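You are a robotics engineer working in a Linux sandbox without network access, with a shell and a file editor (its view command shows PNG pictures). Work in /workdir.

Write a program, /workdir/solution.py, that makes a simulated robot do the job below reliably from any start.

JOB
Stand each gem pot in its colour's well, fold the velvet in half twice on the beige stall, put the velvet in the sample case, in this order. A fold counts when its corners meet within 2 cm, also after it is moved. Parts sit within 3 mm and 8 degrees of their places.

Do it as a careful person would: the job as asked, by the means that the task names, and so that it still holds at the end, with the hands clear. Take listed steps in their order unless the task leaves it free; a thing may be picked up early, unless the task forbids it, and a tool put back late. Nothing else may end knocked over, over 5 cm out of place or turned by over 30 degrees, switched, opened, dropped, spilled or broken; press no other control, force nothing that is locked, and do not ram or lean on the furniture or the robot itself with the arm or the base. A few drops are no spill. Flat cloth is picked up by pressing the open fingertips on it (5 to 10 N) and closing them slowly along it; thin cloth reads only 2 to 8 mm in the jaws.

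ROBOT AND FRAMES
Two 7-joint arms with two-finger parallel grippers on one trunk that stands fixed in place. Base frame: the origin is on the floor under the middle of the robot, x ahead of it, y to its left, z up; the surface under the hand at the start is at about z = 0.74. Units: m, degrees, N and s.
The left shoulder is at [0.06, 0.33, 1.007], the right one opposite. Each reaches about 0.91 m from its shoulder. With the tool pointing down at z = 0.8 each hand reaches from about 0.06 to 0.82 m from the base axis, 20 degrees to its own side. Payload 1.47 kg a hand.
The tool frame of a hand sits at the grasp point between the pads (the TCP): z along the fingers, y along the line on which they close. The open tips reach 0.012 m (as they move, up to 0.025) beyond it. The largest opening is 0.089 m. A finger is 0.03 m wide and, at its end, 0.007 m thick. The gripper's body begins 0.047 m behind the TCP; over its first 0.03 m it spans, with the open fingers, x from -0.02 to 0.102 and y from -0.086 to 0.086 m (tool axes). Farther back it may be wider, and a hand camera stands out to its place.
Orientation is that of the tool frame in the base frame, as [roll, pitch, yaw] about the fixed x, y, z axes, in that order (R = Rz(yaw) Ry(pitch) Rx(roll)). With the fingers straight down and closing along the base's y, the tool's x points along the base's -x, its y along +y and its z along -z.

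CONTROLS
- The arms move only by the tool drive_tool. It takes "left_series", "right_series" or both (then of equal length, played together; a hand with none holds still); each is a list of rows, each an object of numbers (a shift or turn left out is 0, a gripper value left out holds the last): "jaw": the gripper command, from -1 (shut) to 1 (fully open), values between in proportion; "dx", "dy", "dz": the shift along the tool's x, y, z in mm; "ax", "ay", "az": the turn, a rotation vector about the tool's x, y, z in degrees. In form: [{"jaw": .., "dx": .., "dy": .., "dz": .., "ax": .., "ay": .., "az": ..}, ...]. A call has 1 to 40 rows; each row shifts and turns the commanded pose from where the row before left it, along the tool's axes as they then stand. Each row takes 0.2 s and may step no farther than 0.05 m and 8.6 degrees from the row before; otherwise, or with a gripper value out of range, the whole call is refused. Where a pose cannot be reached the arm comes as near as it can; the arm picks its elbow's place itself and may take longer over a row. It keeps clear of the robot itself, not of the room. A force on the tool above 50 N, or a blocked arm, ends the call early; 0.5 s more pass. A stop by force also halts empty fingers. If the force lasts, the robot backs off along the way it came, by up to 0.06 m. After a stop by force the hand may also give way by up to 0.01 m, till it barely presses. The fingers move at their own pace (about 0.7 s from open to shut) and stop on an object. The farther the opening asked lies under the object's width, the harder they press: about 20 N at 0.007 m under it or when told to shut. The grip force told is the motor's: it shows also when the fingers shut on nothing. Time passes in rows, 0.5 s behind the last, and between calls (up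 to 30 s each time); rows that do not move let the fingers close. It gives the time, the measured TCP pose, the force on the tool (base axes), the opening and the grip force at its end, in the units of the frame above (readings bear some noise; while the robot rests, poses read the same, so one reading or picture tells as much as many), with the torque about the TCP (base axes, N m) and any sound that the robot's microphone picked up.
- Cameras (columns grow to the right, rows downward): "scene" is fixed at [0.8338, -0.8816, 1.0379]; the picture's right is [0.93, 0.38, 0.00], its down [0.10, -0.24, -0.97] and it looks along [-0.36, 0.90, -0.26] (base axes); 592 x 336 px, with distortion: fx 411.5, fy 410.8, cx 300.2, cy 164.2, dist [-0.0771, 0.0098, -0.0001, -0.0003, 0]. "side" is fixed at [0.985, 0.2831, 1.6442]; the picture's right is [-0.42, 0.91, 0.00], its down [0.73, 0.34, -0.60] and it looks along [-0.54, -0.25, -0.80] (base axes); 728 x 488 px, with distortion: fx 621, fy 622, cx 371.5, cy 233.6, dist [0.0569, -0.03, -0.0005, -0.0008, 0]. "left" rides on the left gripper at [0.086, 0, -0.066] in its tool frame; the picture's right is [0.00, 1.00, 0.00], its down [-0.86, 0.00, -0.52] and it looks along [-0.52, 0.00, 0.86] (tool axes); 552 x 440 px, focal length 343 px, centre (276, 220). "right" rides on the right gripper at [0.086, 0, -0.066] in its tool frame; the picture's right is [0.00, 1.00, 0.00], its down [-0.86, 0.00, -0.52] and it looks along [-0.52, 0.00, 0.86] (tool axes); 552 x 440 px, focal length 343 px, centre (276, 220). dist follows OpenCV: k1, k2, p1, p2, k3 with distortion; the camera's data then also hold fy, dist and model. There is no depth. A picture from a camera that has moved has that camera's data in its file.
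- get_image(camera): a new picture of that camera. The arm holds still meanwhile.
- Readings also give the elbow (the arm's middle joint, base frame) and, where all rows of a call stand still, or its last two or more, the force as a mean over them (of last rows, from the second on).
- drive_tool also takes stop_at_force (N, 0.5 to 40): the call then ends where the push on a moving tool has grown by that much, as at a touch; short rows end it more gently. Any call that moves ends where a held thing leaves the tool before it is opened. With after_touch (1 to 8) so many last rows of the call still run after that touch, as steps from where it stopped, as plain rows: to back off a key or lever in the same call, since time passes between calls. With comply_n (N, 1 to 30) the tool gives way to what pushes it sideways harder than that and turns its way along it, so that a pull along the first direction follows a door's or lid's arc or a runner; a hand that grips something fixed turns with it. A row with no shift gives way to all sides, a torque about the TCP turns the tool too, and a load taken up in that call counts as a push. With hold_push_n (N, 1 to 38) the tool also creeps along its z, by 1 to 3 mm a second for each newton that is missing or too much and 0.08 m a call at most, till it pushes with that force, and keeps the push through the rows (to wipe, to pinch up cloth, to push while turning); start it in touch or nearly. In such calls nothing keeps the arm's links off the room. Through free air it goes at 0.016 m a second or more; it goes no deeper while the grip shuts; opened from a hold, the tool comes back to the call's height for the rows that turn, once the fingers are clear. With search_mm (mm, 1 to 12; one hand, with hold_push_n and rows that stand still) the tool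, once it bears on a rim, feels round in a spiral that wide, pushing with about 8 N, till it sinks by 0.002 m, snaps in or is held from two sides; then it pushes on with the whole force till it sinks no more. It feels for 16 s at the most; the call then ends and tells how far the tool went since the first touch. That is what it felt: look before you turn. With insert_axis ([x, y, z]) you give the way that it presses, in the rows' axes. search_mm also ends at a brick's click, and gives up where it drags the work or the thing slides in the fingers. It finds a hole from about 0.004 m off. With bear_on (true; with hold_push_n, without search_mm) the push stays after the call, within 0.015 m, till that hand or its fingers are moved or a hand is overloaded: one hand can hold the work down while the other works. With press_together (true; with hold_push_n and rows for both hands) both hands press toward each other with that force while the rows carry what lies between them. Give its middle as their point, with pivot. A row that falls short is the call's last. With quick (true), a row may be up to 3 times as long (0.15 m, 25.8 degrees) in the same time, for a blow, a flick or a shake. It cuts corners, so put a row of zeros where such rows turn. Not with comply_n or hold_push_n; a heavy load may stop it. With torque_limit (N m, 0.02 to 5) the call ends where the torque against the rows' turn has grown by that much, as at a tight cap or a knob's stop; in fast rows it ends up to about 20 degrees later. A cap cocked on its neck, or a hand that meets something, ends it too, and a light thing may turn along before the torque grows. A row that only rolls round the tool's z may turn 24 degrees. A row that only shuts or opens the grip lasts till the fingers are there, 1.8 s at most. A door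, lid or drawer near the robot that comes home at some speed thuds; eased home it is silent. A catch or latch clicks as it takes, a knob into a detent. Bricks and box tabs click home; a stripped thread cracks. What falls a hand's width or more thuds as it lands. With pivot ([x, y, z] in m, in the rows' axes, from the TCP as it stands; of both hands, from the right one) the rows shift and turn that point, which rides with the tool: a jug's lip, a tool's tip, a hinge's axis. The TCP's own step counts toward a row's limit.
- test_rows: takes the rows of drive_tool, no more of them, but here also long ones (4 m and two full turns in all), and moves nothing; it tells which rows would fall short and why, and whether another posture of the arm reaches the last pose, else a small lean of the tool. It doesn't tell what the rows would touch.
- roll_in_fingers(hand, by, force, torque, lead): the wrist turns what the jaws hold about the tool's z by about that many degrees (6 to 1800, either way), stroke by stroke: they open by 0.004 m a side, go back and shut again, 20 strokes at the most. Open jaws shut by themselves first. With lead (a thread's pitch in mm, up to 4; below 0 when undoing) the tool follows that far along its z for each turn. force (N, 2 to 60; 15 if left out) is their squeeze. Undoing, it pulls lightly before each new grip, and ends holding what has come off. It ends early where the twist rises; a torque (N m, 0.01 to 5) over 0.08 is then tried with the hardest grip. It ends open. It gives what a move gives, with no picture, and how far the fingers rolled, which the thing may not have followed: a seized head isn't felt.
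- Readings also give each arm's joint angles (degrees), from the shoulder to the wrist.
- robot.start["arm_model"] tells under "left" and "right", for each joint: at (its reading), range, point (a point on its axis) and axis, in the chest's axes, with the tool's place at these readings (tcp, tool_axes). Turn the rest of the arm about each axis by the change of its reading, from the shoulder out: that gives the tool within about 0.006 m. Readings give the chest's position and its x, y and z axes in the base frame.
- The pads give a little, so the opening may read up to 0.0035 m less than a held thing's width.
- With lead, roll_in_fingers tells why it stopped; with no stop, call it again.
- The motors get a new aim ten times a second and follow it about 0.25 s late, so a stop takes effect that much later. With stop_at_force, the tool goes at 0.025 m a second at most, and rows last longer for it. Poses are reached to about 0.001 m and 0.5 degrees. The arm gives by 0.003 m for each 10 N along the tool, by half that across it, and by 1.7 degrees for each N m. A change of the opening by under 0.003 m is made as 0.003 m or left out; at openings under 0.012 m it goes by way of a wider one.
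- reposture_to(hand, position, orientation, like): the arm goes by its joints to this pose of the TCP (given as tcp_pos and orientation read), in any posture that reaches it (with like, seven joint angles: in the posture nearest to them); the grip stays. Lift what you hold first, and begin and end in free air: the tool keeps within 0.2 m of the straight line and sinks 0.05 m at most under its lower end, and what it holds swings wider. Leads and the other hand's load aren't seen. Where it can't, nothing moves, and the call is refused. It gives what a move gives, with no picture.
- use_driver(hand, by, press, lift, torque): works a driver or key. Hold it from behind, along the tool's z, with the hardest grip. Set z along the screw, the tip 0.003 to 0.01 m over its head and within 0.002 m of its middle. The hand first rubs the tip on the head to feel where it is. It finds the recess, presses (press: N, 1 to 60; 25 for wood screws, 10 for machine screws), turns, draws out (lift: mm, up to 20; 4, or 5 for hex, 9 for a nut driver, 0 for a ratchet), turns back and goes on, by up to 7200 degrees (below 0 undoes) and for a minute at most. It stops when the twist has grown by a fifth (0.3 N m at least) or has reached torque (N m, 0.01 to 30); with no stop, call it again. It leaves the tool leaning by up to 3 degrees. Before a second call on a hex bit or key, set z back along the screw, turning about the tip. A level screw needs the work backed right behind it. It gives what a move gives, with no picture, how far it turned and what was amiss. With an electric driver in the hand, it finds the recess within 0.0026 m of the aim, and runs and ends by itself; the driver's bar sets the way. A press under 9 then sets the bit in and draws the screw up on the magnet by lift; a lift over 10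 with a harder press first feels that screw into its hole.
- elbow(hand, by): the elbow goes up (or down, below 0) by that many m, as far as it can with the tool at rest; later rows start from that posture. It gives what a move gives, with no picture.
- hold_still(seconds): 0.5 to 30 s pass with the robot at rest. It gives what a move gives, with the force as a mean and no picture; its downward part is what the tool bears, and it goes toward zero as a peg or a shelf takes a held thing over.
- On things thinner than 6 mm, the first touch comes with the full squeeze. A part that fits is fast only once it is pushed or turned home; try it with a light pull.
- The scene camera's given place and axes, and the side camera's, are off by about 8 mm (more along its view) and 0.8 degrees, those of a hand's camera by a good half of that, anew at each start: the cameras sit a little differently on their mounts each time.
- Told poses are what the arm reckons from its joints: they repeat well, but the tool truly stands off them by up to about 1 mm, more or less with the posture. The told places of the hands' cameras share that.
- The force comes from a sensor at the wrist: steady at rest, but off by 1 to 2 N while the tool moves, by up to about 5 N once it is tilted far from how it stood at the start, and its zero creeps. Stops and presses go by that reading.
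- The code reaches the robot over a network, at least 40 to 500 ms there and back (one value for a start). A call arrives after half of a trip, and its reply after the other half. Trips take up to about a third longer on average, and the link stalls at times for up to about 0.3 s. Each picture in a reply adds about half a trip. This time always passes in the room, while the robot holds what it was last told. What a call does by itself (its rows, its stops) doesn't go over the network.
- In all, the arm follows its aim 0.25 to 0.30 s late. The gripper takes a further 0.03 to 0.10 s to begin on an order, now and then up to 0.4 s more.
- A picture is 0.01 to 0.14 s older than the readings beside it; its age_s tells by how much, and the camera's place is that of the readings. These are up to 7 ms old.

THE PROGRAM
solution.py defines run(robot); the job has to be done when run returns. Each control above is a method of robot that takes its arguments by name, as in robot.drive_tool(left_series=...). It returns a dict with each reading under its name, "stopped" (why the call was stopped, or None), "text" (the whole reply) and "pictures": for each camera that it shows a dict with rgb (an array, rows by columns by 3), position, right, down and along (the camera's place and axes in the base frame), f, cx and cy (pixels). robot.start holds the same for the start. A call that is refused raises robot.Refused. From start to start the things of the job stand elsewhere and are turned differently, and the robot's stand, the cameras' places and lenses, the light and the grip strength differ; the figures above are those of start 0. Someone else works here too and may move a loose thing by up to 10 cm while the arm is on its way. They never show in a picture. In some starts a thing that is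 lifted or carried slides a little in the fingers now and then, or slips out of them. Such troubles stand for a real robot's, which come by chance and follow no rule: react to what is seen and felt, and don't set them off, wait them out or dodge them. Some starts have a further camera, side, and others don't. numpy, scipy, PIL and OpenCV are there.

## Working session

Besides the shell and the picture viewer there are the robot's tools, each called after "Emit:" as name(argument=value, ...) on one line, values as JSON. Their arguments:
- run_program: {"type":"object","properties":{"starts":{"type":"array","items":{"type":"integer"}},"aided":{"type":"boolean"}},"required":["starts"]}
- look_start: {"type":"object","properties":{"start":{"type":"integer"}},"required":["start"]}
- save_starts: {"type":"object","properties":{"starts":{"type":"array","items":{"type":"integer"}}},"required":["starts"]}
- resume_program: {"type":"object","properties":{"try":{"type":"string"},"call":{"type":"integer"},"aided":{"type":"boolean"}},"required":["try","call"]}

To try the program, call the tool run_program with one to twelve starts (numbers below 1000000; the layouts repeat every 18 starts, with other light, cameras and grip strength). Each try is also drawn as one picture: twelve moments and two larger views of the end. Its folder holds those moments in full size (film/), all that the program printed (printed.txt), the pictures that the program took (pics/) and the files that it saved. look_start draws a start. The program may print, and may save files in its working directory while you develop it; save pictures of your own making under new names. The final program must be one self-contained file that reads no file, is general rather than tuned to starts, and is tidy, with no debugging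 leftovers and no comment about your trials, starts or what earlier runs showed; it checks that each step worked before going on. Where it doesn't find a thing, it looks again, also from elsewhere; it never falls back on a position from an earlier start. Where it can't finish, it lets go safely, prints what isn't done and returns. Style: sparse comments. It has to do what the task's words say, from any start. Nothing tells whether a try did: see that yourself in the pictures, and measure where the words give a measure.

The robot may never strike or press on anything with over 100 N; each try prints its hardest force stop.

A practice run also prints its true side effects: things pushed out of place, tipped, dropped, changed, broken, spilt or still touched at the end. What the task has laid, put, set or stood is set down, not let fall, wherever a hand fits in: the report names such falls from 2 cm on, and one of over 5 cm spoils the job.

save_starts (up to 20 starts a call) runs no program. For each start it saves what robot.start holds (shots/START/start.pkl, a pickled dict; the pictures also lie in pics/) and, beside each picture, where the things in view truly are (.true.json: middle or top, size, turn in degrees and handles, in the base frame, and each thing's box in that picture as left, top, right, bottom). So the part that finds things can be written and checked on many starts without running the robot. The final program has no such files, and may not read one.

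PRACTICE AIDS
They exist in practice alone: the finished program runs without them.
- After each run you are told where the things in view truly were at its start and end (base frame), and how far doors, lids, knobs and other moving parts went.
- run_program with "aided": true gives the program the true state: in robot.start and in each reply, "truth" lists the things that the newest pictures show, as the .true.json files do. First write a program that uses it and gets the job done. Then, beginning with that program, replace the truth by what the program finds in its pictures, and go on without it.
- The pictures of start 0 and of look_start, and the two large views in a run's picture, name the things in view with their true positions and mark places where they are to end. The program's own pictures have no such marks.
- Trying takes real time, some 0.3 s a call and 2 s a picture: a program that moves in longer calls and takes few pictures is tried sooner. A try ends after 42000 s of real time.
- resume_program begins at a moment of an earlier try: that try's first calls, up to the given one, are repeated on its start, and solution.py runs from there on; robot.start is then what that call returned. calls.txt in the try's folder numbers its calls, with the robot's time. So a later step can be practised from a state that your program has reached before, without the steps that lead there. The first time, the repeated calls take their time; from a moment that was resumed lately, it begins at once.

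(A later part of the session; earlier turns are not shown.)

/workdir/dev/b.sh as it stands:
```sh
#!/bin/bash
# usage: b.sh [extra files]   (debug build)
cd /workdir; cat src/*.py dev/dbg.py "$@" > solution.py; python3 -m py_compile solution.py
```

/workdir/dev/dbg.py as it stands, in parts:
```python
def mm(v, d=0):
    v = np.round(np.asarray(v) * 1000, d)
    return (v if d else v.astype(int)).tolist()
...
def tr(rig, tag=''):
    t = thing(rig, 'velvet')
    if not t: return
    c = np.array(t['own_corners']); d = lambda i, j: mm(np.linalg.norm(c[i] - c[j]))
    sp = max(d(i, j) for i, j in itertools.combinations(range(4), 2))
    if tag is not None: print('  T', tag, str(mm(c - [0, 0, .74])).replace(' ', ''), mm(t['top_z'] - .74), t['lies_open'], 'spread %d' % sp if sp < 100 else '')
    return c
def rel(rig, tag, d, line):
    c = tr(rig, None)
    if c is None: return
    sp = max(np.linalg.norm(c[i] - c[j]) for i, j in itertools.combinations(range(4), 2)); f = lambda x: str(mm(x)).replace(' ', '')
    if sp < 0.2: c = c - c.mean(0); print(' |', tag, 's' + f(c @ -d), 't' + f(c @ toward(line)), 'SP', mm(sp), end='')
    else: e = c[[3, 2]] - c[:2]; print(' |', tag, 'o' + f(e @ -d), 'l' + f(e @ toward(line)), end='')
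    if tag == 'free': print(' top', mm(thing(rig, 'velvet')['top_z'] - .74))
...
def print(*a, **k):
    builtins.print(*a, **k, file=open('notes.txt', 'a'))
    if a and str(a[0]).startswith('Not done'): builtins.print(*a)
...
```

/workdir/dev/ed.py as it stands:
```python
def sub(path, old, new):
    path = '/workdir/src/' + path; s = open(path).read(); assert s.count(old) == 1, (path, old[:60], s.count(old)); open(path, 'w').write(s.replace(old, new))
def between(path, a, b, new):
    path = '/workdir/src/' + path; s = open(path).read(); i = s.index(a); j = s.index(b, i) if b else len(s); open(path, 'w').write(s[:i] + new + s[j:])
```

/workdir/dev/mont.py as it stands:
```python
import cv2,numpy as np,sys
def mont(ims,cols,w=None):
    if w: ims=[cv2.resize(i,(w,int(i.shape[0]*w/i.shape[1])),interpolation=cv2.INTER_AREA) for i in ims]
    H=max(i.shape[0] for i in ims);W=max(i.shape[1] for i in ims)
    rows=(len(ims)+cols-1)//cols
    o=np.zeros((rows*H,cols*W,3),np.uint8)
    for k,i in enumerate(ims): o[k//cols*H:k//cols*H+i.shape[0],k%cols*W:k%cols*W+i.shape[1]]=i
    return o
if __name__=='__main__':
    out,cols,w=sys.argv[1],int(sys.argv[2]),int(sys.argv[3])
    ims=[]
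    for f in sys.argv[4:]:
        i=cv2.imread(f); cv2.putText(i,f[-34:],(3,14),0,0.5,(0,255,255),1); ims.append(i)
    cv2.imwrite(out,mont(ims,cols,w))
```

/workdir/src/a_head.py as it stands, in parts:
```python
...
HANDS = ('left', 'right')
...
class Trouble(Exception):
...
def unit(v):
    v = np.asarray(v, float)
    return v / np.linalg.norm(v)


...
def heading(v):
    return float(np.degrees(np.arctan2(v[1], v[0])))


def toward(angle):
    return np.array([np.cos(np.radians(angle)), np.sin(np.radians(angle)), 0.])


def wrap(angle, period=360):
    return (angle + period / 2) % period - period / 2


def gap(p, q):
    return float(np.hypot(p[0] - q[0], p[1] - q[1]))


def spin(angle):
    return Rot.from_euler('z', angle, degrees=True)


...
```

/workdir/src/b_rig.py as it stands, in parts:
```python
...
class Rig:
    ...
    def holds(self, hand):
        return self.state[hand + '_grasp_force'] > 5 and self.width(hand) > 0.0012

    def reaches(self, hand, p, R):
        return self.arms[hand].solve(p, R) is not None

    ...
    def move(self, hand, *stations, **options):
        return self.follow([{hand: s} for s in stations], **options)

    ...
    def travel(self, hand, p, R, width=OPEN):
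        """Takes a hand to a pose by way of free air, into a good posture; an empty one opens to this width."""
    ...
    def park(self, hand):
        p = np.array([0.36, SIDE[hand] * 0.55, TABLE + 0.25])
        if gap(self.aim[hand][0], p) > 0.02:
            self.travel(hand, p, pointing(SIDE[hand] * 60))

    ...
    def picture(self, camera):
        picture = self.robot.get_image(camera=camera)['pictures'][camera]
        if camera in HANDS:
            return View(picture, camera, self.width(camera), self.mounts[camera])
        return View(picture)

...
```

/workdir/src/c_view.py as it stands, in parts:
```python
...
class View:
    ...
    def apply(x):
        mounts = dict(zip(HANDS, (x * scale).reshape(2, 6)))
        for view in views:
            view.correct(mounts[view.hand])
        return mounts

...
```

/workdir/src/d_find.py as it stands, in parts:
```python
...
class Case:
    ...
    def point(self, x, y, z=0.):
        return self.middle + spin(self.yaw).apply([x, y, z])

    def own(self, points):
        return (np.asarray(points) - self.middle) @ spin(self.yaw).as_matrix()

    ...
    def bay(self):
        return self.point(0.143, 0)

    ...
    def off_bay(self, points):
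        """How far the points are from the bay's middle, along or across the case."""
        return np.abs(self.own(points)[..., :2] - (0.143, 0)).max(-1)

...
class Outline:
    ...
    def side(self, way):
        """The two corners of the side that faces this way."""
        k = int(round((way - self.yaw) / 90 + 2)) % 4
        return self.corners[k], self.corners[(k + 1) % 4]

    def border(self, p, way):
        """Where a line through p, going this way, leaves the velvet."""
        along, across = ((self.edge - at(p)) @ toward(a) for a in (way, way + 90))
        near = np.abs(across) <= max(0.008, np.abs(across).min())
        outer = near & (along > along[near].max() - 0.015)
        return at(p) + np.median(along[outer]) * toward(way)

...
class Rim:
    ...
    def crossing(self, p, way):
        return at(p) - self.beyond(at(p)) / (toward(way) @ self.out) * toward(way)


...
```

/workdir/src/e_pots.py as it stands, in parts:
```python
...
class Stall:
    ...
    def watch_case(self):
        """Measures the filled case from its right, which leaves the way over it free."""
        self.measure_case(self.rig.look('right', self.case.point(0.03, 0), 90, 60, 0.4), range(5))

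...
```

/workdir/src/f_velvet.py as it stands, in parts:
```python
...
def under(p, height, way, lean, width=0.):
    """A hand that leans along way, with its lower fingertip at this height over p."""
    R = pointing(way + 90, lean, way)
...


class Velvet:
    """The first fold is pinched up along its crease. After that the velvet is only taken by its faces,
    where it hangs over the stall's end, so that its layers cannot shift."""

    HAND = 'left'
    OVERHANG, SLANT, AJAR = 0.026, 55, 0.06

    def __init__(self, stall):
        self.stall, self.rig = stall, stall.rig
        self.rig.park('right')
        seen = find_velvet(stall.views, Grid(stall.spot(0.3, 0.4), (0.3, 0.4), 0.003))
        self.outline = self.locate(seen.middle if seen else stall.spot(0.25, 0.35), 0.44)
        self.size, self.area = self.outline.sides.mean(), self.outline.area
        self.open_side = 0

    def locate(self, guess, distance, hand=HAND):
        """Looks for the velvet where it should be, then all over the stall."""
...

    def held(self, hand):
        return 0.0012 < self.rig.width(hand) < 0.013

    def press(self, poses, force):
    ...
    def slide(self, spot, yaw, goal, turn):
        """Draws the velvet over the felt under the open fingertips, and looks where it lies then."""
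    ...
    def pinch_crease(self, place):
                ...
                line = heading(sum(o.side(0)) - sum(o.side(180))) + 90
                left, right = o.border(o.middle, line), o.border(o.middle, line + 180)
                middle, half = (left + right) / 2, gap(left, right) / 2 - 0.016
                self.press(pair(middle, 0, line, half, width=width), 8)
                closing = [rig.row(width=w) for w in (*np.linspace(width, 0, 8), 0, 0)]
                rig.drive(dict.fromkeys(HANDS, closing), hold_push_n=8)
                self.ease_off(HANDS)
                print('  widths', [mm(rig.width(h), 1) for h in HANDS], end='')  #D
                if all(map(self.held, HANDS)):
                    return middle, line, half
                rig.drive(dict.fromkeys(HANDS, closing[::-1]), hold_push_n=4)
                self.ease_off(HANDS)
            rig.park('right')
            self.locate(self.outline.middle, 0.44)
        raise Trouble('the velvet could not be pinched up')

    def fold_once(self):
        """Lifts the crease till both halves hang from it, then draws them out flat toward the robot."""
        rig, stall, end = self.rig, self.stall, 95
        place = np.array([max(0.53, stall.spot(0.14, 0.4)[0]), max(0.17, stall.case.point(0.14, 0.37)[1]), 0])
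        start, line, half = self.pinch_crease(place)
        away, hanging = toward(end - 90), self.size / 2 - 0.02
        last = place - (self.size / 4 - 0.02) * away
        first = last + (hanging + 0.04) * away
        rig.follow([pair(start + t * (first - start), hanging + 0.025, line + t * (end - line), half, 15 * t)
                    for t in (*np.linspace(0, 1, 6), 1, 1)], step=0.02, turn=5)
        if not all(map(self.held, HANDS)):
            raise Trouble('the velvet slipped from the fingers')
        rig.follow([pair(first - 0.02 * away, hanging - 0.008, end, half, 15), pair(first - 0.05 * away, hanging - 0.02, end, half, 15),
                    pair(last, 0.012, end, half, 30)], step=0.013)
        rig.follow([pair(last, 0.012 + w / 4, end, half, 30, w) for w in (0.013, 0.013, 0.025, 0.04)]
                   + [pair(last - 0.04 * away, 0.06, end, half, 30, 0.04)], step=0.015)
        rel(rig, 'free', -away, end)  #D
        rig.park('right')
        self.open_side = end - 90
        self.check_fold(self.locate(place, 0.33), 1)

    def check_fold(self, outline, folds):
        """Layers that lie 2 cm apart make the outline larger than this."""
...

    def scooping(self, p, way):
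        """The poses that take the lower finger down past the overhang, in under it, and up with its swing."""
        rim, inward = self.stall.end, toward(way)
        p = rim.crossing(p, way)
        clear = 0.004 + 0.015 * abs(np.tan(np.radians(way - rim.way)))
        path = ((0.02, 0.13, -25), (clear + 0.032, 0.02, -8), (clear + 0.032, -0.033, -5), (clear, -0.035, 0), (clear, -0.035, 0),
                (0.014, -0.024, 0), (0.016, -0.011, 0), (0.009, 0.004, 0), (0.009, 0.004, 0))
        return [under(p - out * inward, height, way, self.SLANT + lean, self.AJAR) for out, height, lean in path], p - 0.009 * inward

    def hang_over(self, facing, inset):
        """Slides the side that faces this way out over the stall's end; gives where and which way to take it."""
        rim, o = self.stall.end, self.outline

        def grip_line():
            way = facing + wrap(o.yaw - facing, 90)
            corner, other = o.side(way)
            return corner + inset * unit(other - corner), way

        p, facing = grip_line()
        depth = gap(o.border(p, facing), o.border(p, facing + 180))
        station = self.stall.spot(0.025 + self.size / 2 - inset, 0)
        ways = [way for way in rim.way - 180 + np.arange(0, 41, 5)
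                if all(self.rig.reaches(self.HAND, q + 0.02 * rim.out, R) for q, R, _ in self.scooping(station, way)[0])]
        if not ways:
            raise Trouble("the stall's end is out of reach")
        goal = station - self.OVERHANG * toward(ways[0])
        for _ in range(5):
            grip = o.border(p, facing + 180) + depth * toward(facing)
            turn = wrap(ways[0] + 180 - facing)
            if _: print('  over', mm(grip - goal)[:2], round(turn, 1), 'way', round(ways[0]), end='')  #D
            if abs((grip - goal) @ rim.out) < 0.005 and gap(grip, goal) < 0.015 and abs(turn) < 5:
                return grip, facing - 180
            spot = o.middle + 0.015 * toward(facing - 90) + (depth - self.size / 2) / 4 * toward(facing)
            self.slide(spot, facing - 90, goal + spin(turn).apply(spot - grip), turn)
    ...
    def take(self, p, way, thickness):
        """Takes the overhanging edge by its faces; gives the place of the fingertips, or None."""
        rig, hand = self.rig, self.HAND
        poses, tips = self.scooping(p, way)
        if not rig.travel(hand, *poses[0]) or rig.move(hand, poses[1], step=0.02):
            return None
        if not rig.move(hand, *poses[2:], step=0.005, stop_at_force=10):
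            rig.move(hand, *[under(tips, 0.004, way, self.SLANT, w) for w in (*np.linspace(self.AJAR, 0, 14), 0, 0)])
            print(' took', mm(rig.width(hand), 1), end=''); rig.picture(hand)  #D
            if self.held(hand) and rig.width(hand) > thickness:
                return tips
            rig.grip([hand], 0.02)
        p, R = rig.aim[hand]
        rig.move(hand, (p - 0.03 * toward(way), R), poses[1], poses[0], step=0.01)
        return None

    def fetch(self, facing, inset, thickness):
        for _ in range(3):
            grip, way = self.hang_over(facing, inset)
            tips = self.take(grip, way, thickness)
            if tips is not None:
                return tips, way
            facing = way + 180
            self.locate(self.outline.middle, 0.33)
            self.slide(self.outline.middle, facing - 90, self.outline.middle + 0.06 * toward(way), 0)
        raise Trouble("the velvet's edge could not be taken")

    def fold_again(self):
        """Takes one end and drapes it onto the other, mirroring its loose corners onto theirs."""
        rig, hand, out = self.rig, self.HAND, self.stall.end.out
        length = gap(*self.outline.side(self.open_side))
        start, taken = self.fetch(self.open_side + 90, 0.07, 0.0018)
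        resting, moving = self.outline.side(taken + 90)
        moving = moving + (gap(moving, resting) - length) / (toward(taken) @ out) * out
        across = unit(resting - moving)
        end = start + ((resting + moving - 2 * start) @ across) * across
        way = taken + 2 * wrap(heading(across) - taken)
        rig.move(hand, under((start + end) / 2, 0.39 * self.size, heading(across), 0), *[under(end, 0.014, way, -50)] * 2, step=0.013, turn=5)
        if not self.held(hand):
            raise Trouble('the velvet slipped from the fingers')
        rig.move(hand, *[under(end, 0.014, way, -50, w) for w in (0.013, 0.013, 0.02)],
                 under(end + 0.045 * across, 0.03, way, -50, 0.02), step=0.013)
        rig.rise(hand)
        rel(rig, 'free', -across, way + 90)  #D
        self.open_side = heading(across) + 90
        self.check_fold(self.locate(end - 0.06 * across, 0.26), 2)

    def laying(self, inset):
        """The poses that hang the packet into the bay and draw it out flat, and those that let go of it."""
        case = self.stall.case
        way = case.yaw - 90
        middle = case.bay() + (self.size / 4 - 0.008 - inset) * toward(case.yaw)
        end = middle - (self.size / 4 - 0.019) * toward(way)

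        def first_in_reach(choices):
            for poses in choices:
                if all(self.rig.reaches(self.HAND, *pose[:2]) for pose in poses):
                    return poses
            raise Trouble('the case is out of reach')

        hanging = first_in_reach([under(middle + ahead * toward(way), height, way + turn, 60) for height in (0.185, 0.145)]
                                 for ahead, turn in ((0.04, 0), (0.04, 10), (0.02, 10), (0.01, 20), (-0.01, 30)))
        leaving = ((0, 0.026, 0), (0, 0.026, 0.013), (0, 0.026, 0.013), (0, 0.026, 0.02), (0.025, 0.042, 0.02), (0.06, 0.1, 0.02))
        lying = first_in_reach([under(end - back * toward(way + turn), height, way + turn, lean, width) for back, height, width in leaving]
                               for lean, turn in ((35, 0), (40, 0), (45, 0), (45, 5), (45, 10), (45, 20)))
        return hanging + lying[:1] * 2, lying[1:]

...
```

View /tmp/m.png

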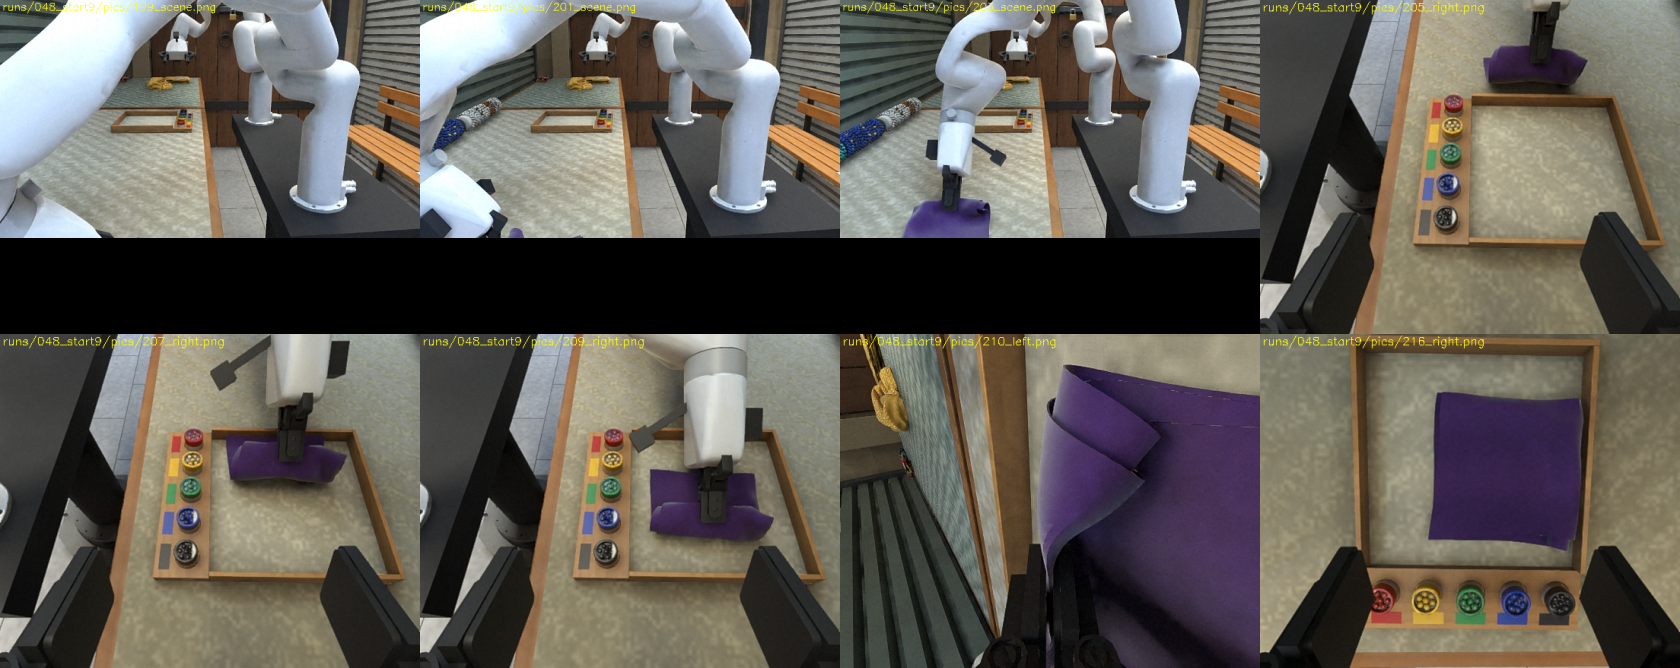

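```bash
cd /workdir/dev && python3 - <<'E'
from ed import *
between('f_velvet.py', '    def laying(self, inset):', None, '''    def swing_round(self, tips, way):
        """Turns the held packet flat on the felt, as a cart is turned, till it trails toward the case."""
        axle, poses = tips + 0.08 * toward(way), []
        ways = np.linspace(way, self.stall.case.yaw - 270, 20)
        for way, radius in zip(ways, np.interp(ways, (-270, -180, -130, -90), (0.1, 0.08, 0.01, 0))):
            poses.append(under(axle - 0.072 * toward(way), 0.025, way, 20))
            axle = axle - radius * np.radians(ways[0] - ways[1]) * toward(way)
        self.rig.move(self.HAND, *poses, step=0.01, turn=4)

    def towing(self):
        """The poses that draw the packet over the case's wall into the bay, and those that let go of it."""
        case = self.stall.case
        path = [(0.33, 0.035, 0, 0), (0.16, 0.06, 0.5, 0), (0.05, 0.06, 0.85, 0)]
        path += [(-0.022, 0.035, 1, width) for width in (0, 0, 0.02, 0.02, 0.035)] + [(-0.022, 0.065, 1, 0.035), (0.01, 0.1, 1, 0.035)]
        for lean, turn in ((30, 0), (40, 0), (45, 5), (50, 8), (57, 8), (57, 14), (65, 20), (70, 30)):
            poses = [under(case.point(0.14, y), height, case.yaw + 90 + share * turn, -share * lean, width)
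                     for y, height, share, width in path]
            if all(self.rig.reaches(self.HAND, p, R) for p, R, _ in poses):
                print(' tow', lean, turn, end='')  #D
                return poses[:5], poses[5:]
        raise Trouble('the case is out of reach')

    def put_in_case(self):
        """Takes the packet by its stiff second crease and tows it, since its layers would part if it hung free."""
        rig, hand, stall = self.rig, self.HAND, self.stall
        stall.watch_case()
        ready = self.towing()[0][0]
        self.swing_round(*self.fetch(self.open_side + 90, self.size / 4, 0.032, 0.0026))
        rig.move(hand, ready, step=0.02, turn=5)
        rel(rig, 'near', toward(90), 180); print()  #D
        stall.watch_case()
        poses, leaving = self.towing()
        self.check_held([hand])
        rig.move(hand, *poses, step=0.013, turn=5)
        rig.picture('right')  #D
        rig.move(hand, *leaving, step=0.01)
        rig.park(hand)
        outline = self.locate(stall.case.bay(), 0.3, 'right')
        rel(rig, 'free', toward(90), 180)  #D
        self.check_fold(outline, 2)
        print('  in bay', mm((stall.case.own(outline.edge) - stall.case.own(stall.case.bay())).max(0)[:2]), mm((stall.case.own(outline.edge) - stall.case.own(stall.case.bay())).min(0)[:2]))  #D
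        if stall.case.off_bay(outline.edge).max() > 0.118:
            raise Trouble('the velvet does not lie wholly in the case')
''')
sub('f_velvet.py', '''    def held(self, hand):
        return 0.0012 < self.rig.width(hand) < 0.013
''', '''    def check_held(self, hands):
        if not all(map(self.rig.holds, hands)):
            raise Trouble('the velvet slipped from the fingers')
''')
sub('f_velvet.py', "if all(map(self.held, HANDS)):", "if all(map(rig.holds, HANDS)):")
sub('f_velvet.py', '''        if not all(map(self.held, HANDS)):
            raise Trouble('the velvet slipped from the fingers')
''', "        self.check_held(HANDS)\n")
sub('f_velvet.py', '''        if not self.held(hand):
            raise Trouble('the velvet slipped from the fingers')
''', "        self.check_held([hand])\n")
sub('f_velvet.py', "if self.held(hand) and rig.width", "if rig.holds(hand) and rig.width")
sub('f_velvet.py', "OVERHANG, SLANT, AJAR = 0.026, 55, 0.06", "SLANT, AJAR = 55, 0.06")
sub('f_velvet.py', "def hang_over(self, facing, inset):", "def hang_over(self, facing, inset, overhang):")
sub('f_velvet.py', "self.OVERHANG *", "overhang *")
sub('f_velvet.py', "def fetch(self, facing, inset, thickness):", "def fetch(self, facing, inset, overhang, thickness):")
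sub('f_velvet.py', "self.hang_over(facing, inset)", "self.hang_over(facing, inset, overhang)")
sub('f_velvet.py', "0.07, 0.0018)", "0.07, 0.026, 0.0018)")
sub('f_velvet.py', '''        across = unit(resting - moving)
''', '''        across = unit(resting - moving)
        T = tr(rig, None); print(' true', mm(T[:, :2] - start[:2]), 'mov', mm(moving - start)[:2], 'rest', mm(resting - start)[:2], 'taken', round(taken, 1), 'across', round(heading(across), 1))  #D
''')
E
cd ..; grep -n "grasp_force" -r runs/047_start9/printed.txt | head -2; python3 dev/mont.py /tmp/m.png 3 552 $(ls runs/044_start10/pics/*.png | tail -12 | head -6); echo "SKIP = True" > dev/skip.py; dev/b.sh dev/skip.py
```

```text
(no output)
```

View /tmp/m.png

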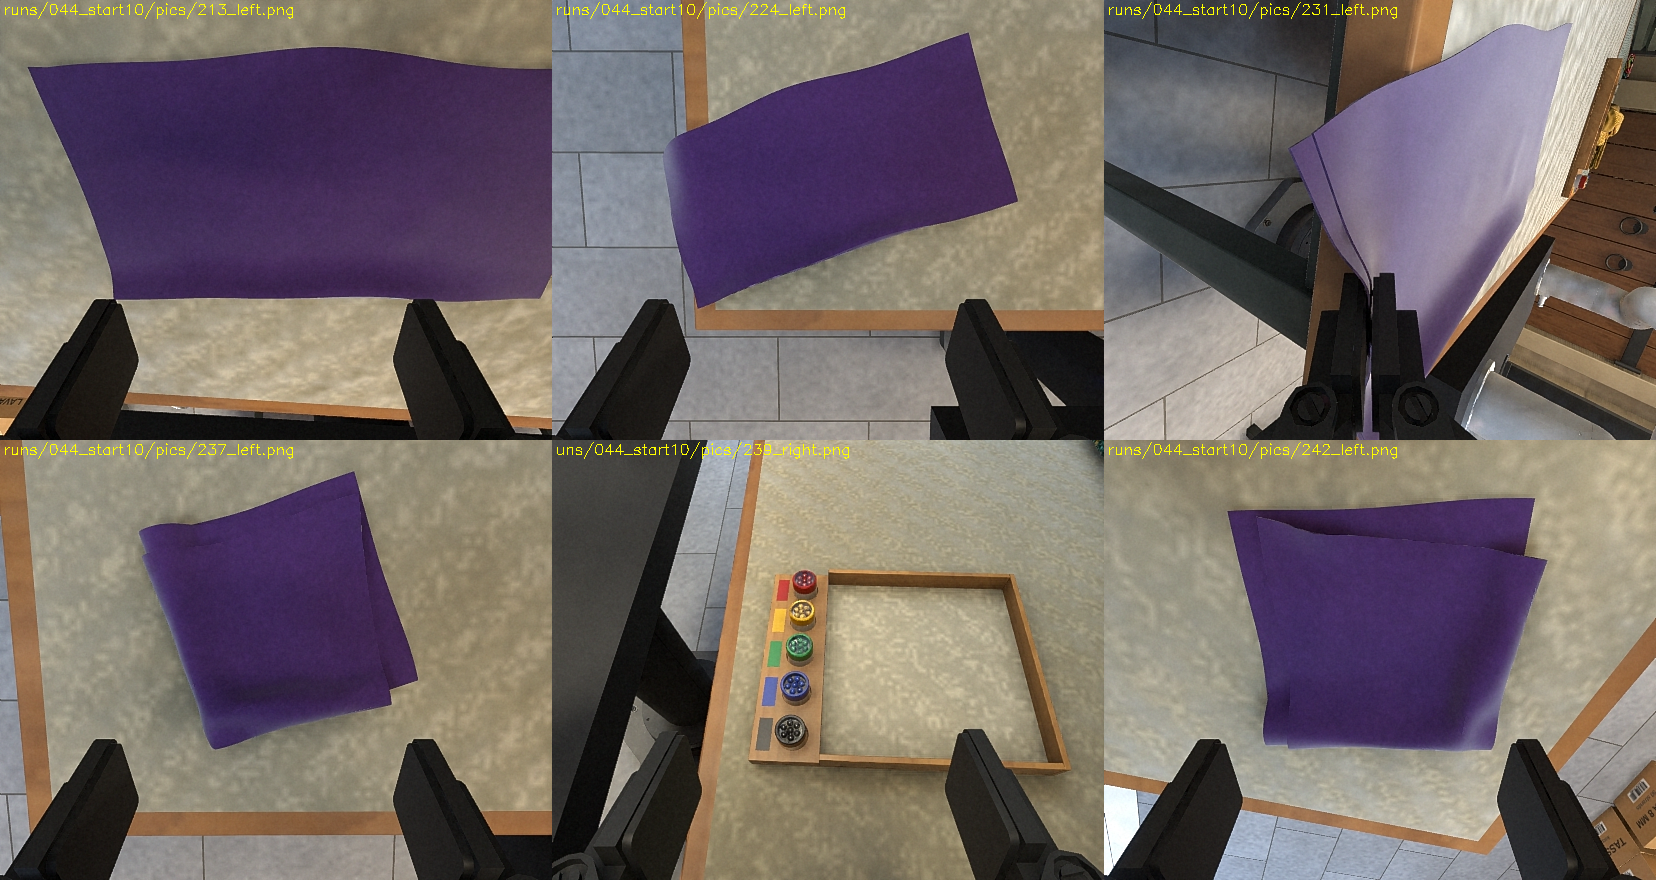

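```bash
cd /workdir/dev && python3 - <<'E'
from ed import *
between('f_velvet.py', '    def scooping(self, p, way):', '    def fold_again(self):', '''    def scooping(self, p, way, slant):
        """The poses that take the lower finger down past the overhang, in under it and up, and those that close on it."""
        rim = self.stall.end
        clear = 0.004 + 0.015 * abs(np.tan(np.radians(way - rim.way)))
        path = ((0.02, 0.13, -25), (clear + 0.032, 0.02, -8), (clear + 0.032, -0.033, -5), (clear, -0.035, 0), (clear, -0.035, 0),
                (0.014, -0.024, 0), (0.016, -0.011, 0), (self.OUTSIDE, 0.004, 0), (self.OUTSIDE, 0.004, 0))

        def pose(out, height, lean, width=self.AJAR):
            return under(rim.crossing(p, way) - out * toward(way), height, way, slant + lean, width)

        return [pose(*step) for step in path], [pose(*path[-1], w) for w in (*np.linspace(self.AJAR, 0, 14), 0, 0)]

    def stance(self, station):
        """The way and the slant to scoop with: as square to the stall's end and as flat as the arm allows."""
        rim = self.stall.end
        for turn, slant in [(0, 55), (0, 50)] + [(turn, 45) for turn in range(0, 41, 5)]:
            poses, closing = self.scooping(station, rim.way - 180 + turn, slant)
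            if all(self.rig.reaches(self.HAND, p + 0.008 * rim.out, R) for p, R, _ in poses + closing[-1:]):
                return rim.way - 180 + turn, slant
        raise Trouble("the stall's end is out of reach")

    def hang_over(self, facing, inset, goal, way):
        """Slides the side that faces this way out over the stall's end; gives where and which way to take it."""
        o = self.outline

        def grip_line():
            normal = facing + wrap(o.yaw - facing, 90)
            corner, other = o.side(normal)
            return corner + inset * unit(other - corner), normal

        p, facing = grip_line()
        depth = gap(o.border(p, facing), o.border(p, facing + 180))
        for _ in range(6):
            grip = o.border(p, facing + 180) + depth * toward(facing)
            turn = wrap(way + 180 - facing)
            if _: print('  over', mm(grip - goal)[:2], round(turn, 1), 'way', round(way), end='')  #D
            if abs((grip - goal) @ self.stall.end.out) < 0.005 and gap(grip, goal) < 0.012 and abs(turn) < 4:
                return grip, way - turn
            spot = o.middle + 0.015 * toward(facing - 90) + (depth - self.size / 2) / 4 * toward(facing)
            self.slide(spot, facing - 90, goal + spin(turn).apply(spot - grip), turn)
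            o = self.outline
            p, facing = grip_line()
        raise Trouble("the velvet could not be slid to the stall's end")

    def take(self, poses, closing, thickness):
        """Takes the overhanging edge by its faces; backs out if the jaws don't hold all its layers."""
        rig, hand = self.rig, self.HAND
        if not rig.travel(hand, *poses[0]) or rig.move(hand, poses[1], step=0.02):
            return False
        if not rig.move(hand, *poses[2:], step=0.005, stop_at_force=10):
            rig.move(hand, *closing)
            print(' took', mm(rig.width(hand), 1), rig.state[hand + '_grasp_force'], end=''); rig.picture(hand)  #D
            if rig.holds(hand) and rig.width(hand) > thickness:
                return True
            rig.grip([hand], 0.03)
        p, R = rig.aim[hand]
        rig.move(hand, (p + 0.03 * self.stall.end.out, R), poses[1], poses[0], step=0.01)
        return False

    def fetch(self, inset, overhang, thickness):
        """Takes the velvet's left side, so far from its open corner; gives the fingertips' place and way."""
        station = self.stall.spot(0.025 + self.size / 2 - inset, 0)
        way, slant = self.stance(station)
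        print('  slant', slant, end='')  #D
        for _ in range(3):
            grip, taken = self.hang_over(way + 180, inset, station - overhang * toward(way), way)
            if self.take(*self.scooping(grip, taken, slant), thickness):
                return self.stall.end.crossing(grip, taken) - self.OUTSIDE * toward(taken), taken
            self.locate(self.outline.middle, 0.33)
            self.slide(self.outline.middle, way + 90, self.outline.middle + 0.06 * toward(way), 0)
        raise Trouble("the velvet's edge could not be taken")

''')
between('f_velvet.py', '        rig, hand, out = self.rig, self.HAND, self.stall.end.out', '        T = tr(rig, None); print', '''        rig, hand = self.rig, self.HAND
        free, crease = (np.subtract(*self.outline.side(way)) for way in (0, 180))
        start, taken = self.fetch(0.07, 0.026, 0.0018)
        free = spin(heading(np.subtract(*self.outline.side(taken - 90))) - heading(crease)).apply(free)
        resting, across = self.outline.side(taken + 90)[0], unit(free)
        moving = resting - free
''')
sub('f_velvet.py', "SLANT, AJAR = 55, 0.06", "AJAR, OUTSIDE = 0.06, 0.009")
sub('f_velvet.py', "self.fetch(self.open_side + 90, self.size / 4,", "self.fetch(self.size / 4,")
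sub('f_velvet.py', "        self.open_side = 0\n", "")
sub('f_velvet.py', "        self.open_side = end - 90\n", "")
sub('f_velvet.py', "        self.open_side = heading(across) + 90\n", "")
sub('f_velvet.py', "def hang_over(self, facing, inset, goal, way):", "def hang_over(self, inset, goal, way):")
sub('f_velvet.py', "self.hang_over(way + 180, inset,", "self.hang_over(inset,")
sub('f_velvet.py', "Slides the side that faces this way out over", "Slides the velvet's left side out over")
sub('f_velvet.py', "normal = facing + wrap(o.yaw - facing, 90)", "normal = way + 180 + wrap(o.yaw - way, 90)")
E
cd ..; sed -n '/def fold_again/,/def swing_round/p' src/f_velvet.py; dev/b.sh dev/skip.py
```

```text
    def fold_again(self):
        """Takes one end and drapes it onto the other, mirroring its loose corners onto theirs."""
        rig, hand = self.rig, self.HAND
        free, crease = (np.subtract(*self.outline.side(way)) for way in (0, 180))
        start, taken = self.fetch(0.07, 0.026, 0.0018)
        free = spin(heading(np.subtract(*self.outline.side(taken - 90))) - heading(crease)).apply(free)
        resting, across = self.outline.side(taken + 90)[0], unit(free)
        moving = resting - free
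        T = tr(rig, None); print(' true', mm(T[:, :2] - start[:2]), 'mov', mm(moving - start)[:2], 'rest', mm(resting - start)[:2], 'taken', round(taken, 1), 'across', round(heading(across), 1))  #D
        end = start + ((resting + moving - 2 * start) @ across) * across
        way = taken + 2 * wrap(heading(across) - taken)
        rig.move(hand, under((start + end) / 2, 0.39 * self.size, heading(across), 0), *[under(end, 0.014, way, -50)] * 2, step=0.013, turn=5)
        self.check_held([hand])
        rig.move(hand, *[under(end, 0.014, way, -50, w) for w in (0.013, 0.013, 0.02)],
                 under(end + 0.045 * across, 0.03, way, -50, 0.02), step=0.013)
        rig.rise(hand)
        rel(rig, 'free', -across, way + 90)  #D
        self.check_fold(self.locate(end - 0.06 * across, 0.26), 2)

    def swing_round(self, tips, way):
```

Emit:
run_program(starts=[0,5,10,11,12,17], aided=true)

```text
start 0: the program ran to its end; ended at 266 s after 110 calls; force stops 0; side effects: none; picture: runs/049_start0/film.png
truly, at the start (base frame, m): red gem pot middle [0.438, -0.116, 0.757], turned 13.0 degrees; yellow gem pot middle [0.518, -0.004, 0.757], turned 174.0 degrees; green gem pot middle [0.558, -0.113, 0.757], turned 95.0 degrees; blue gem pot middle [0.67, -0.032, 0.757], turned -133.0 degrees; black gem pot middle [0.489, -0.057, 0.757], turned 158.0 degrees; velvet middle [0.636, 0.237, 0.74], its own corners [[0.438, 0.367, 0.741], [0.506, 0.05, 0.741], [0.823, 0.112, 0.742], [0.755, 0.428, 0.741]], 100% lying open; beige stall top [0.735, 0.01, 0.74], turned -90.0 degrees; sample case top [0.63, -0.305, 0.746], turned -90.0 degrees; sample case middle [0.598, -0.305, 0.755], turned -90.0 degrees
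truly, at the end (base frame, m): red gem pot middle [0.438, -0.116, 0.757], turned 13.0 degrees; yellow gem pot middle [0.518, -0.046, 0.755], turned -145.0 degrees; green gem pot middle [0.545, -0.149, 0.757], turned 38.0 degrees; blue gem pot middle [0.687, -0.169, 0.757], turned -81.0 degrees; black gem pot middle [0.489, -0.057, 0.757], turned 158.0 degrees; velvet middle [0.625, -0.309, 0.751], its own corners [[0.531, -0.241, 0.751], [0.542, -0.255, 0.747], [0.54, -0.237, 0.747], [0.536, -0.253, 0.749]], 27% lying open; beige stall top [0.735, 0.01, 0.74], turned -90.0 degrees; sample case top [0.63, -0.305, 0.746], turned -90.0 degrees; sample case middle [0.598, -0.305, 0.755], turned -90.0 degrees

start 5: the program ran to its end; ended at 220 s after 100 calls; force stops 0; side effects: none; picture: runs/049_start5/film.png
truly, at the start (base frame, m): red gem pot middle [0.539, -0.222, 0.757], turned 74.0 degrees; yellow gem pot middle [0.559, -0.149, 0.757], turned -112.0 degrees; green gem pot middle [0.618, -0.131, 0.757], turned 157.0 degrees; blue gem pot middle [0.465, -0.108, 0.757], turned 157.0 degrees; black gem pot middle [0.389, -0.224, 0.757], turned -34.0 degrees; velvet middle [0.428, 0.125, 0.74], its own corners [[0.261, 0.292, 0.741], [0.264, -0.031, 0.741], [0.586, -0.035, 0.742], [0.584, 0.288, 0.741]], 100% lying open; beige stall top [0.585, -0.09, 0.74], turned -90.0 degrees; sample case top [0.48, -0.405, 0.746], turned -90.0 degrees; sample case middle [0.448, -0.405, 0.755], turned -90.0 degrees
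truly, at the end (base frame, m): red gem pot middle [0.544, -0.268, 0.757], turned 132.0 degrees; yellow gem pot middle [0.56, -0.151, 0.757], turned -109.0 degrees; green gem pot middle [0.618, -0.131, 0.757], turned 157.0 degrees; blue gem pot middle [0.473, -0.269, 0.757], turned -174.0 degrees; black gem pot middle [0.388, -0.226, 0.757], turned -38.0 degrees; velvet middle [0.474, -0.402, 0.75], its own corners [[0.377, -0.34, 0.752], [0.394, -0.348, 0.747], [0.383, -0.342, 0.748], [0.385, -0.342, 0.749]], 26% lying open; beige stall top [0.585, -0.09, 0.74], turned -90.0 degrees; sample case top [0.48, -0.405, 0.746], turned -90.0 degrees; sample case middle [0.448, -0.405, 0.755], turned -90.0 degrees

start 10: the program ran to its end; ended at 345 s after 156 calls; force stops 0; side effects: pot onyx on the floor; viewing cloth is still touched; picture: runs/049_start10/film.png
truly, at the start (base frame, m): red gem pot middle [0.687, 0.049, 0.757], turned -117.0 degrees; yellow gem pot middle [0.487, -0.008, 0.757], turned -77.0 degrees; green gem pot middle [0.338, -0.052, 0.757], turned 94.0 degrees; blue gem pot middle [0.422, 0.111, 0.757], turned 75.0 degrees; black gem pot middle [0.508, 0.088, 0.757], turned -22.0 degrees; velvet middle [0.495, 0.316, 0.74], its own corners [[0.314, 0.468, 0.741], [0.344, 0.146, 0.741], [0.666, 0.17, 0.742], [0.636, 0.492, 0.741]], 100% lying open; beige stall top [0.635, 0.11, 0.74], turned -90.0 degrees; sample case top [0.53, -0.205, 0.746], turned -90.0 degrees; sample case middle [0.498, -0.205, 0.755], turned -90.0 degrees
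truly, at the end (base frame, m): red gem pot middle [0.687, 0.049, 0.757], turned -117.0 degrees; yellow gem pot middle [0.485, -0.013, 0.757], turned -72.0 degrees; green gem pot middle [0.338, -0.052, 0.757], turned 94.0 degrees; blue gem pot middle [0.422, 0.111, 0.757], turned 75.0 degrees; black gem pot middle [0.205, 0.621, 0.015], turned 89.0 degrees; velvet middle [0.36, 0.548, 0.901], its own corners [[0.411, 0.603, 0.84], [0.392, 0.596, 0.813], [0.408, 0.603, 0.812], [0.406, 0.604, 0.838]], 7% lying open; beige stall top [0.635, 0.11, 0.74], turned -90.0 degrees; sample case top [0.53, -0.205, 0.746], turned -90.0 degrees; sample case middle [0.498, -0.205, 0.755], turned -90.0 degrees
Not done: putting the velvet in the case (the velvet slipped from the fingers).

start 11: the program ran to its end; ended at 251 s after 100 calls; force stops 0; side effects: none; picture: runs/049_start11/film.png
truly, at the start (base frame, m): red gem pot middle [0.476, -0.143, 0.757], turned 96.0 degrees; yellow gem pot middle [0.624, -0.115, 0.757], turned 88.0 degrees; green gem pot middle [0.696, -0.133, 0.757], turned -112.0 degrees; blue gem pot middle [0.484, -0.073, 0.757], turned 152.0 degrees; black gem pot middle [0.414, -0.119, 0.757], turned -70.0 degrees; velvet middle [0.598, 0.193, 0.74], its own corners [[0.482, 0.399, 0.741], [0.397, 0.087, 0.741], [0.707, -0.004, 0.742], [0.792, 0.308, 0.741]], 100% lying open; beige stall top [0.685, -0.04, 0.74], turned -90.0 degrees; sample case top [0.58, -0.355, 0.746], turned -90.0 degrees; sample case middle [0.548, -0.355, 0.755], turned -90.0 degrees
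truly, at the end (base frame, m): red gem pot middle [0.476, -0.143, 0.757], turned 96.0 degrees; yellow gem pot middle [0.634, -0.219, 0.757], turned 81.0 degrees; green gem pot middle [0.696, -0.133, 0.757], turned -112.0 degrees; blue gem pot middle [0.484, -0.079, 0.757], turned 135.0 degrees; black gem pot middle [0.414, -0.119, 0.757], turned -70.0 degrees; velvet middle [0.574, -0.357, 0.75], its own corners [[0.484, -0.287, 0.751], [0.491, -0.301, 0.747], [0.483, -0.295, 0.748], [0.488, -0.294, 0.749]], 26% lying open; beige stall top [0.685, -0.04, 0.74], turned -90.0 degrees; sample case top [0.58, -0.355, 0.746], turned -90.0 degrees; sample case middle [0.548, -0.355, 0.755], turned -90.0 degrees

start 12: the program ran to its end; ended at 225 s after 99 calls; force stops 0; side effects: none; picture: runs/049_start12/film.png
truly, at the start (base frame, m): red gem pot middle [0.531, -0.157, 0.757], turned -53.0 degrees; yellow gem pot middle [0.364, -0.097, 0.757], turned -3.0 degrees; green gem pot middle [0.422, -0.102, 0.757], turned 77.0 degrees; blue gem pot middle [0.418, -0.191, 0.757], turned 154.0 degrees; black gem pot middle [0.568, -0.096, 0.757], turned -64.0 degrees; velvet middle [0.459, 0.165, 0.74], its own corners [[0.295, 0.335, 0.741], [0.292, 0.011, 0.741], [0.615, 0.002, 0.742], [0.618, 0.325, 0.741]], 100% lying open; beige stall top [0.535, -0.04, 0.74], turned -90.0 degrees; sample case top [0.43, -0.355, 0.746], turned -90.0 degrees; sample case middle [0.398, -0.355, 0.755], turned -90.0 degrees; bracelet roll middle [0.82, -0.04, 0.776], turned -91.0 degrees
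truly, at the end (base frame, m): red gem pot middle [0.531, -0.157, 0.757], turned -53.0 degrees; yellow gem pot middle [0.353, -0.158, 0.757], turned -71.0 degrees; green gem pot middle [0.422, -0.19, 0.757], turned 74.0 degrees; blue gem pot middle [0.417, -0.219, 0.757], turned 147.0 degrees; black gem pot middle [0.568, -0.096, 0.757], turned -64.0 degrees; velvet middle [0.431, -0.349, 0.75], its own corners [[0.361, -0.262, 0.752], [0.358, -0.272, 0.747], [0.36, -0.263, 0.748], [0.362, -0.272, 0.749]], 26% lying open; beige stall top [0.535, -0.04, 0.74], turned -90.0 degrees; sample case top [0.43, -0.355, 0.746], turned -90.0 degrees; sample case middle [0.398, -0.355, 0.755], turned -90.0 degrees

start 17: the program ran to its end; ended at 273 s after 127 calls; force stops 0; side effects: viewing cloth is still touched; picture: runs/049_start17/film.png
truly, at the start (base frame, m): red gem pot middle [0.493, -0.046, 0.757], turned 62.0 degrees; yellow gem pot middle [0.39, -0.025, 0.757], turned 92.0 degrees; green gem pot middle [0.594, -0.034, 0.757], turned -29.0 degrees; blue gem pot middle [0.445, 0.013, 0.757], turned -120.0 degrees; black gem pot middle [0.614, 0.036, 0.757], turned 121.0 degrees; velvet middle [0.574, 0.282, 0.74], its own corners [[0.436, 0.473, 0.741], [0.387, 0.154, 0.741], [0.705, 0.099, 0.742], [0.754, 0.418, 0.741]], 100% lying open; beige stall top [0.685, 0.06, 0.74], turned -90.0 degrees; sample case top [0.58, -0.255, 0.746], turned -90.0 degrees; sample case middle [0.548, -0.255, 0.755], turned -90.0 degrees
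truly, at the end (base frame, m): red gem pot middle [0.493, -0.046, 0.757], turned 62.0 degrees; yellow gem pot middle [0.39, -0.025, 0.757], turned 92.0 degrees; green gem pot middle [0.594, -0.034, 0.757], turned -29.0 degrees; blue gem pot middle [0.423, -0.004, 0.757], turned -116.0 degrees; black gem pot middle [0.607, -0.003, 0.757], turned 141.0 degrees; velvet middle [0.359, 0.548, 0.905], its own corners [[0.4, 0.6, 0.828], [0.38, 0.613, 0.83], [0.385, 0.611, 0.823], [0.391, 0.582, 0.822]], 8% lying open; beige stall top [0.685, 0.06, 0.74], turned -90.0 degrees; sample case top [0.58, -0.255, 0.746], turned -90.0 degrees; sample case middle [0.548, -0.255, 0.755], turned -90.0 degrees
Not done: putting the velvet in the case (the velvet slipped from the fingers).
```

```bash
cd /workdir; for d in runs/049*; do echo == $d; tail -n +2 $d/notes.txt | cut -c1-330; done; python3 dev/mont.py /tmp/m.png 4 400 $(for d in runs/049*; do ls $d/pics/*.png | tail -2; done)
```

```text
== runs/049_start0
  open [318, 319, 325, 317] [0, -1, 0] -0.2
  widths [2.0, 2.0] | free o[-1,-4] l[-9,-9] top 18
  fold 1 [322, 156, 328, 139] 320 1.0
  slant 55  over [1, -2] 0.1 way -89 took 2.7 20.1 true [[74, 24], [81, -299], [77, -307], [75, 16]] mov [69, 23] rest [80, -305] taken -89.3 across -88.2
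 | free s[0,-2,6,-4] t[3,0,-4,1] SP 11 top 32
  fold 2 [158, 163, 154, 171] 320 1.05
 tow 57 14  slant 55  over [-1, -2] -0.3 way -89 took 11.6 16.8 | near s[2,2,-8,3] t[3,0,-4,0] SP 13
 tow 57 14 | free s[-6,9,-10,7] t[6,-5,-3,1] SP 18 top 34
  fold 2 [161, 169, 146, 171] 320 1.05
  in bay [93, 88] [-100, -96]
== runs/049_start10
  open [321, 320, 321, 320] [0, -2, 0] 0.2
  widths [2.1, 2.1] | free o[-1,-6] l[-8,-7] top 38
  fold 1 [312, 130, 326, 156] 318 0.94
  slant 45   STOP 131.4 stopped in row 3 (left hand): the held thing left the tool; the commanded pose is now the measured one
  over [-3, -6] -1.5 way -90   STOP 148.9 stopped in row 3 (left hand): the held thing left the tool; the commanded pose is now the measured one
  over [-1, 0] -0.5 way -90 took 2.3 21.0 true [[65, 37], [60, -284], [57, -290], [68, 26]] mov [59, 28] rest [57, -298] taken -89.7 across -90.4
 | free s[-6,3,12,-10] t[1,-6,5,0] SP 22 top 50
  fold 2 [157, 148, 165, 168] 318 1.01
 tow 30 0  slant 45  over [-4, -1] -5.3 way -90  over [3, 0] 0.6 way -90 took 4.8 4.7  over [-2, 0] -2.3 way -90 took 4.8 5.3 | near s[12,-6,-15,10] t[2,-2,3,-2] SP 27
 tow 30 0Not done: putting the velvet in the case (the velvet slipped from the fingers).
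== runs/049_start11
  open [321, 319, 322, 320] [-1, 0, 0] 0.0
  widths [1.9, 1.9] | free o[-1,-1] l[-6,-5] top 16
  fold 1 [321, 158, 328, 156] 319 1.0
  slant 55  over [-2, -1] 0.4 way -90 took 2.3 28.2 true [[70, 24], [73, -299], [72, -304], [69, 18]] mov [72, 24] rest [71, -304] taken -90.4 across -90.1
 | free s[2,-3,2,-1] t[-2,4,2,-4] SP 8 top 28
  fold 2 [159, 157, 161, 169] 319 1.03
 tow 57 8  slant 55  over [-4, -2] -1.3 way -90 took 12.2 25.7 | near s[-4,4,-2,1] t[-2,4,4,-4] SP 11
 tow 57 8 | free s[-7,7,1,0] t[3,-5,4,-2] SP 16 top 34
  fold 2 [160, 164, 147, 161] 319 1.01
  in bay [89, 87] [-97, -91]
== runs/049_start12
  open [321, 320, 320, 318] [0, 1, 0] 0.1
  widths [1.9, 1.9] | free o[-1,-2] l[-8,-5] top 16
  fold 1 [319, 154, 325, 156] 318 1.0
  slant 55  over [0, 0] 0.8 way -90 took 2.4 24.0 true [[72, 26], [72, -297], [70, -302], [71, 19]] mov [74, 23] rest [69, -302] taken -90.8 across -90.8
 | free s[0,-1,4,-3] t[0,2,1,-4] SP 8 top 29
  fold 2 [158, 155, 157, 172] 318 1.03
 tow 30 0  slant 55  over [2, -1] 2.8 way -90 took 12.0 21.1 | near s[2,1,-5,3] t[0,3,1,-3] SP 8
 tow 30 0 | free s[-5,5,-4,5] t[-1,2,0,-2] SP 12 top 33
  fold 2 [151, 166, 153, 159] 318 1.02
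  in bay [90, 94] [-88, -77]
== runs/049_start17
  open [300, 312, 322, 314] [0, 1, 0] -0.4
   STOP 92.9 stopped in row 4 (right hand): the held thing left the tool; the commanded pose is now the measured one
  widths [2.1, 0.0]  open [318, 314, 318, 308] [1, -1, 0] 0.1
  widths [2.1, 2.1] | free o[-3,2] l[-3,-3] top 16
  fold 1 [316, 157, 323, 156] 318 0.99
  slant 50  over [-1, -3] 0.1 way -90 took 2.3 23.4 true [[73, 22], [73, -300], [74, -304], [70, 19]] mov [73, 22] rest [73, -301] taken -90.1 across -90.0
 | free s[0,-1,2,0] t[1,0,2,-3] SP 6 top 31
  fold 2 [153, 157, 158, 167] 318 1.01
 tow 40 0  slant 50  over [0, -2] 1.5 way -90 took 12.7 22.3 | near s[1,1,-3,2] t[1,1,2,-3] SP 6
 tow 40 0Not done: putting the velvet in the case (the velvet slipped from the fingers).
== runs/049_start5
  open [323, 320, 322, 319] [1, 0, 0] 0.1
  widths [1.9, 1.9] | free o[-2,-1] l[-7,-7] top 16
  fold 1 [320, 158, 327, 157] 320 1.01
  slant 55  over [-3, -1] -0.1 way -90 took 2.4 27.8 true [[74, 24], [76, -299], [75, -305], [73, 17]] mov [74, 21] rest [75, -305] taken -89.8 across -89.7
 | free s[2,-4,2,1] t[1,2,2,-4] SP 8 top 27
  fold 2 [155, 158, 161, 173] 320 1.04
 tow 50 8  slant 55   STOP 159.8 stopped in row 4 (left hand): the held thing left the tool; the commanded pose is now the measured one
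  over [1, -1] 1.8 way -90 took 12.0 23.9 | near s[-3,4,-2,-1] t[0,2,2,-5] SP 9
 tow 50 8 | free s[-3,5,-1,-1] t[8,-9,2,0] SP 19 top 34
  fold 2 [160, 167, 150, 163] 320 1.02
  in bay [92, 98] [-105, -91]
```

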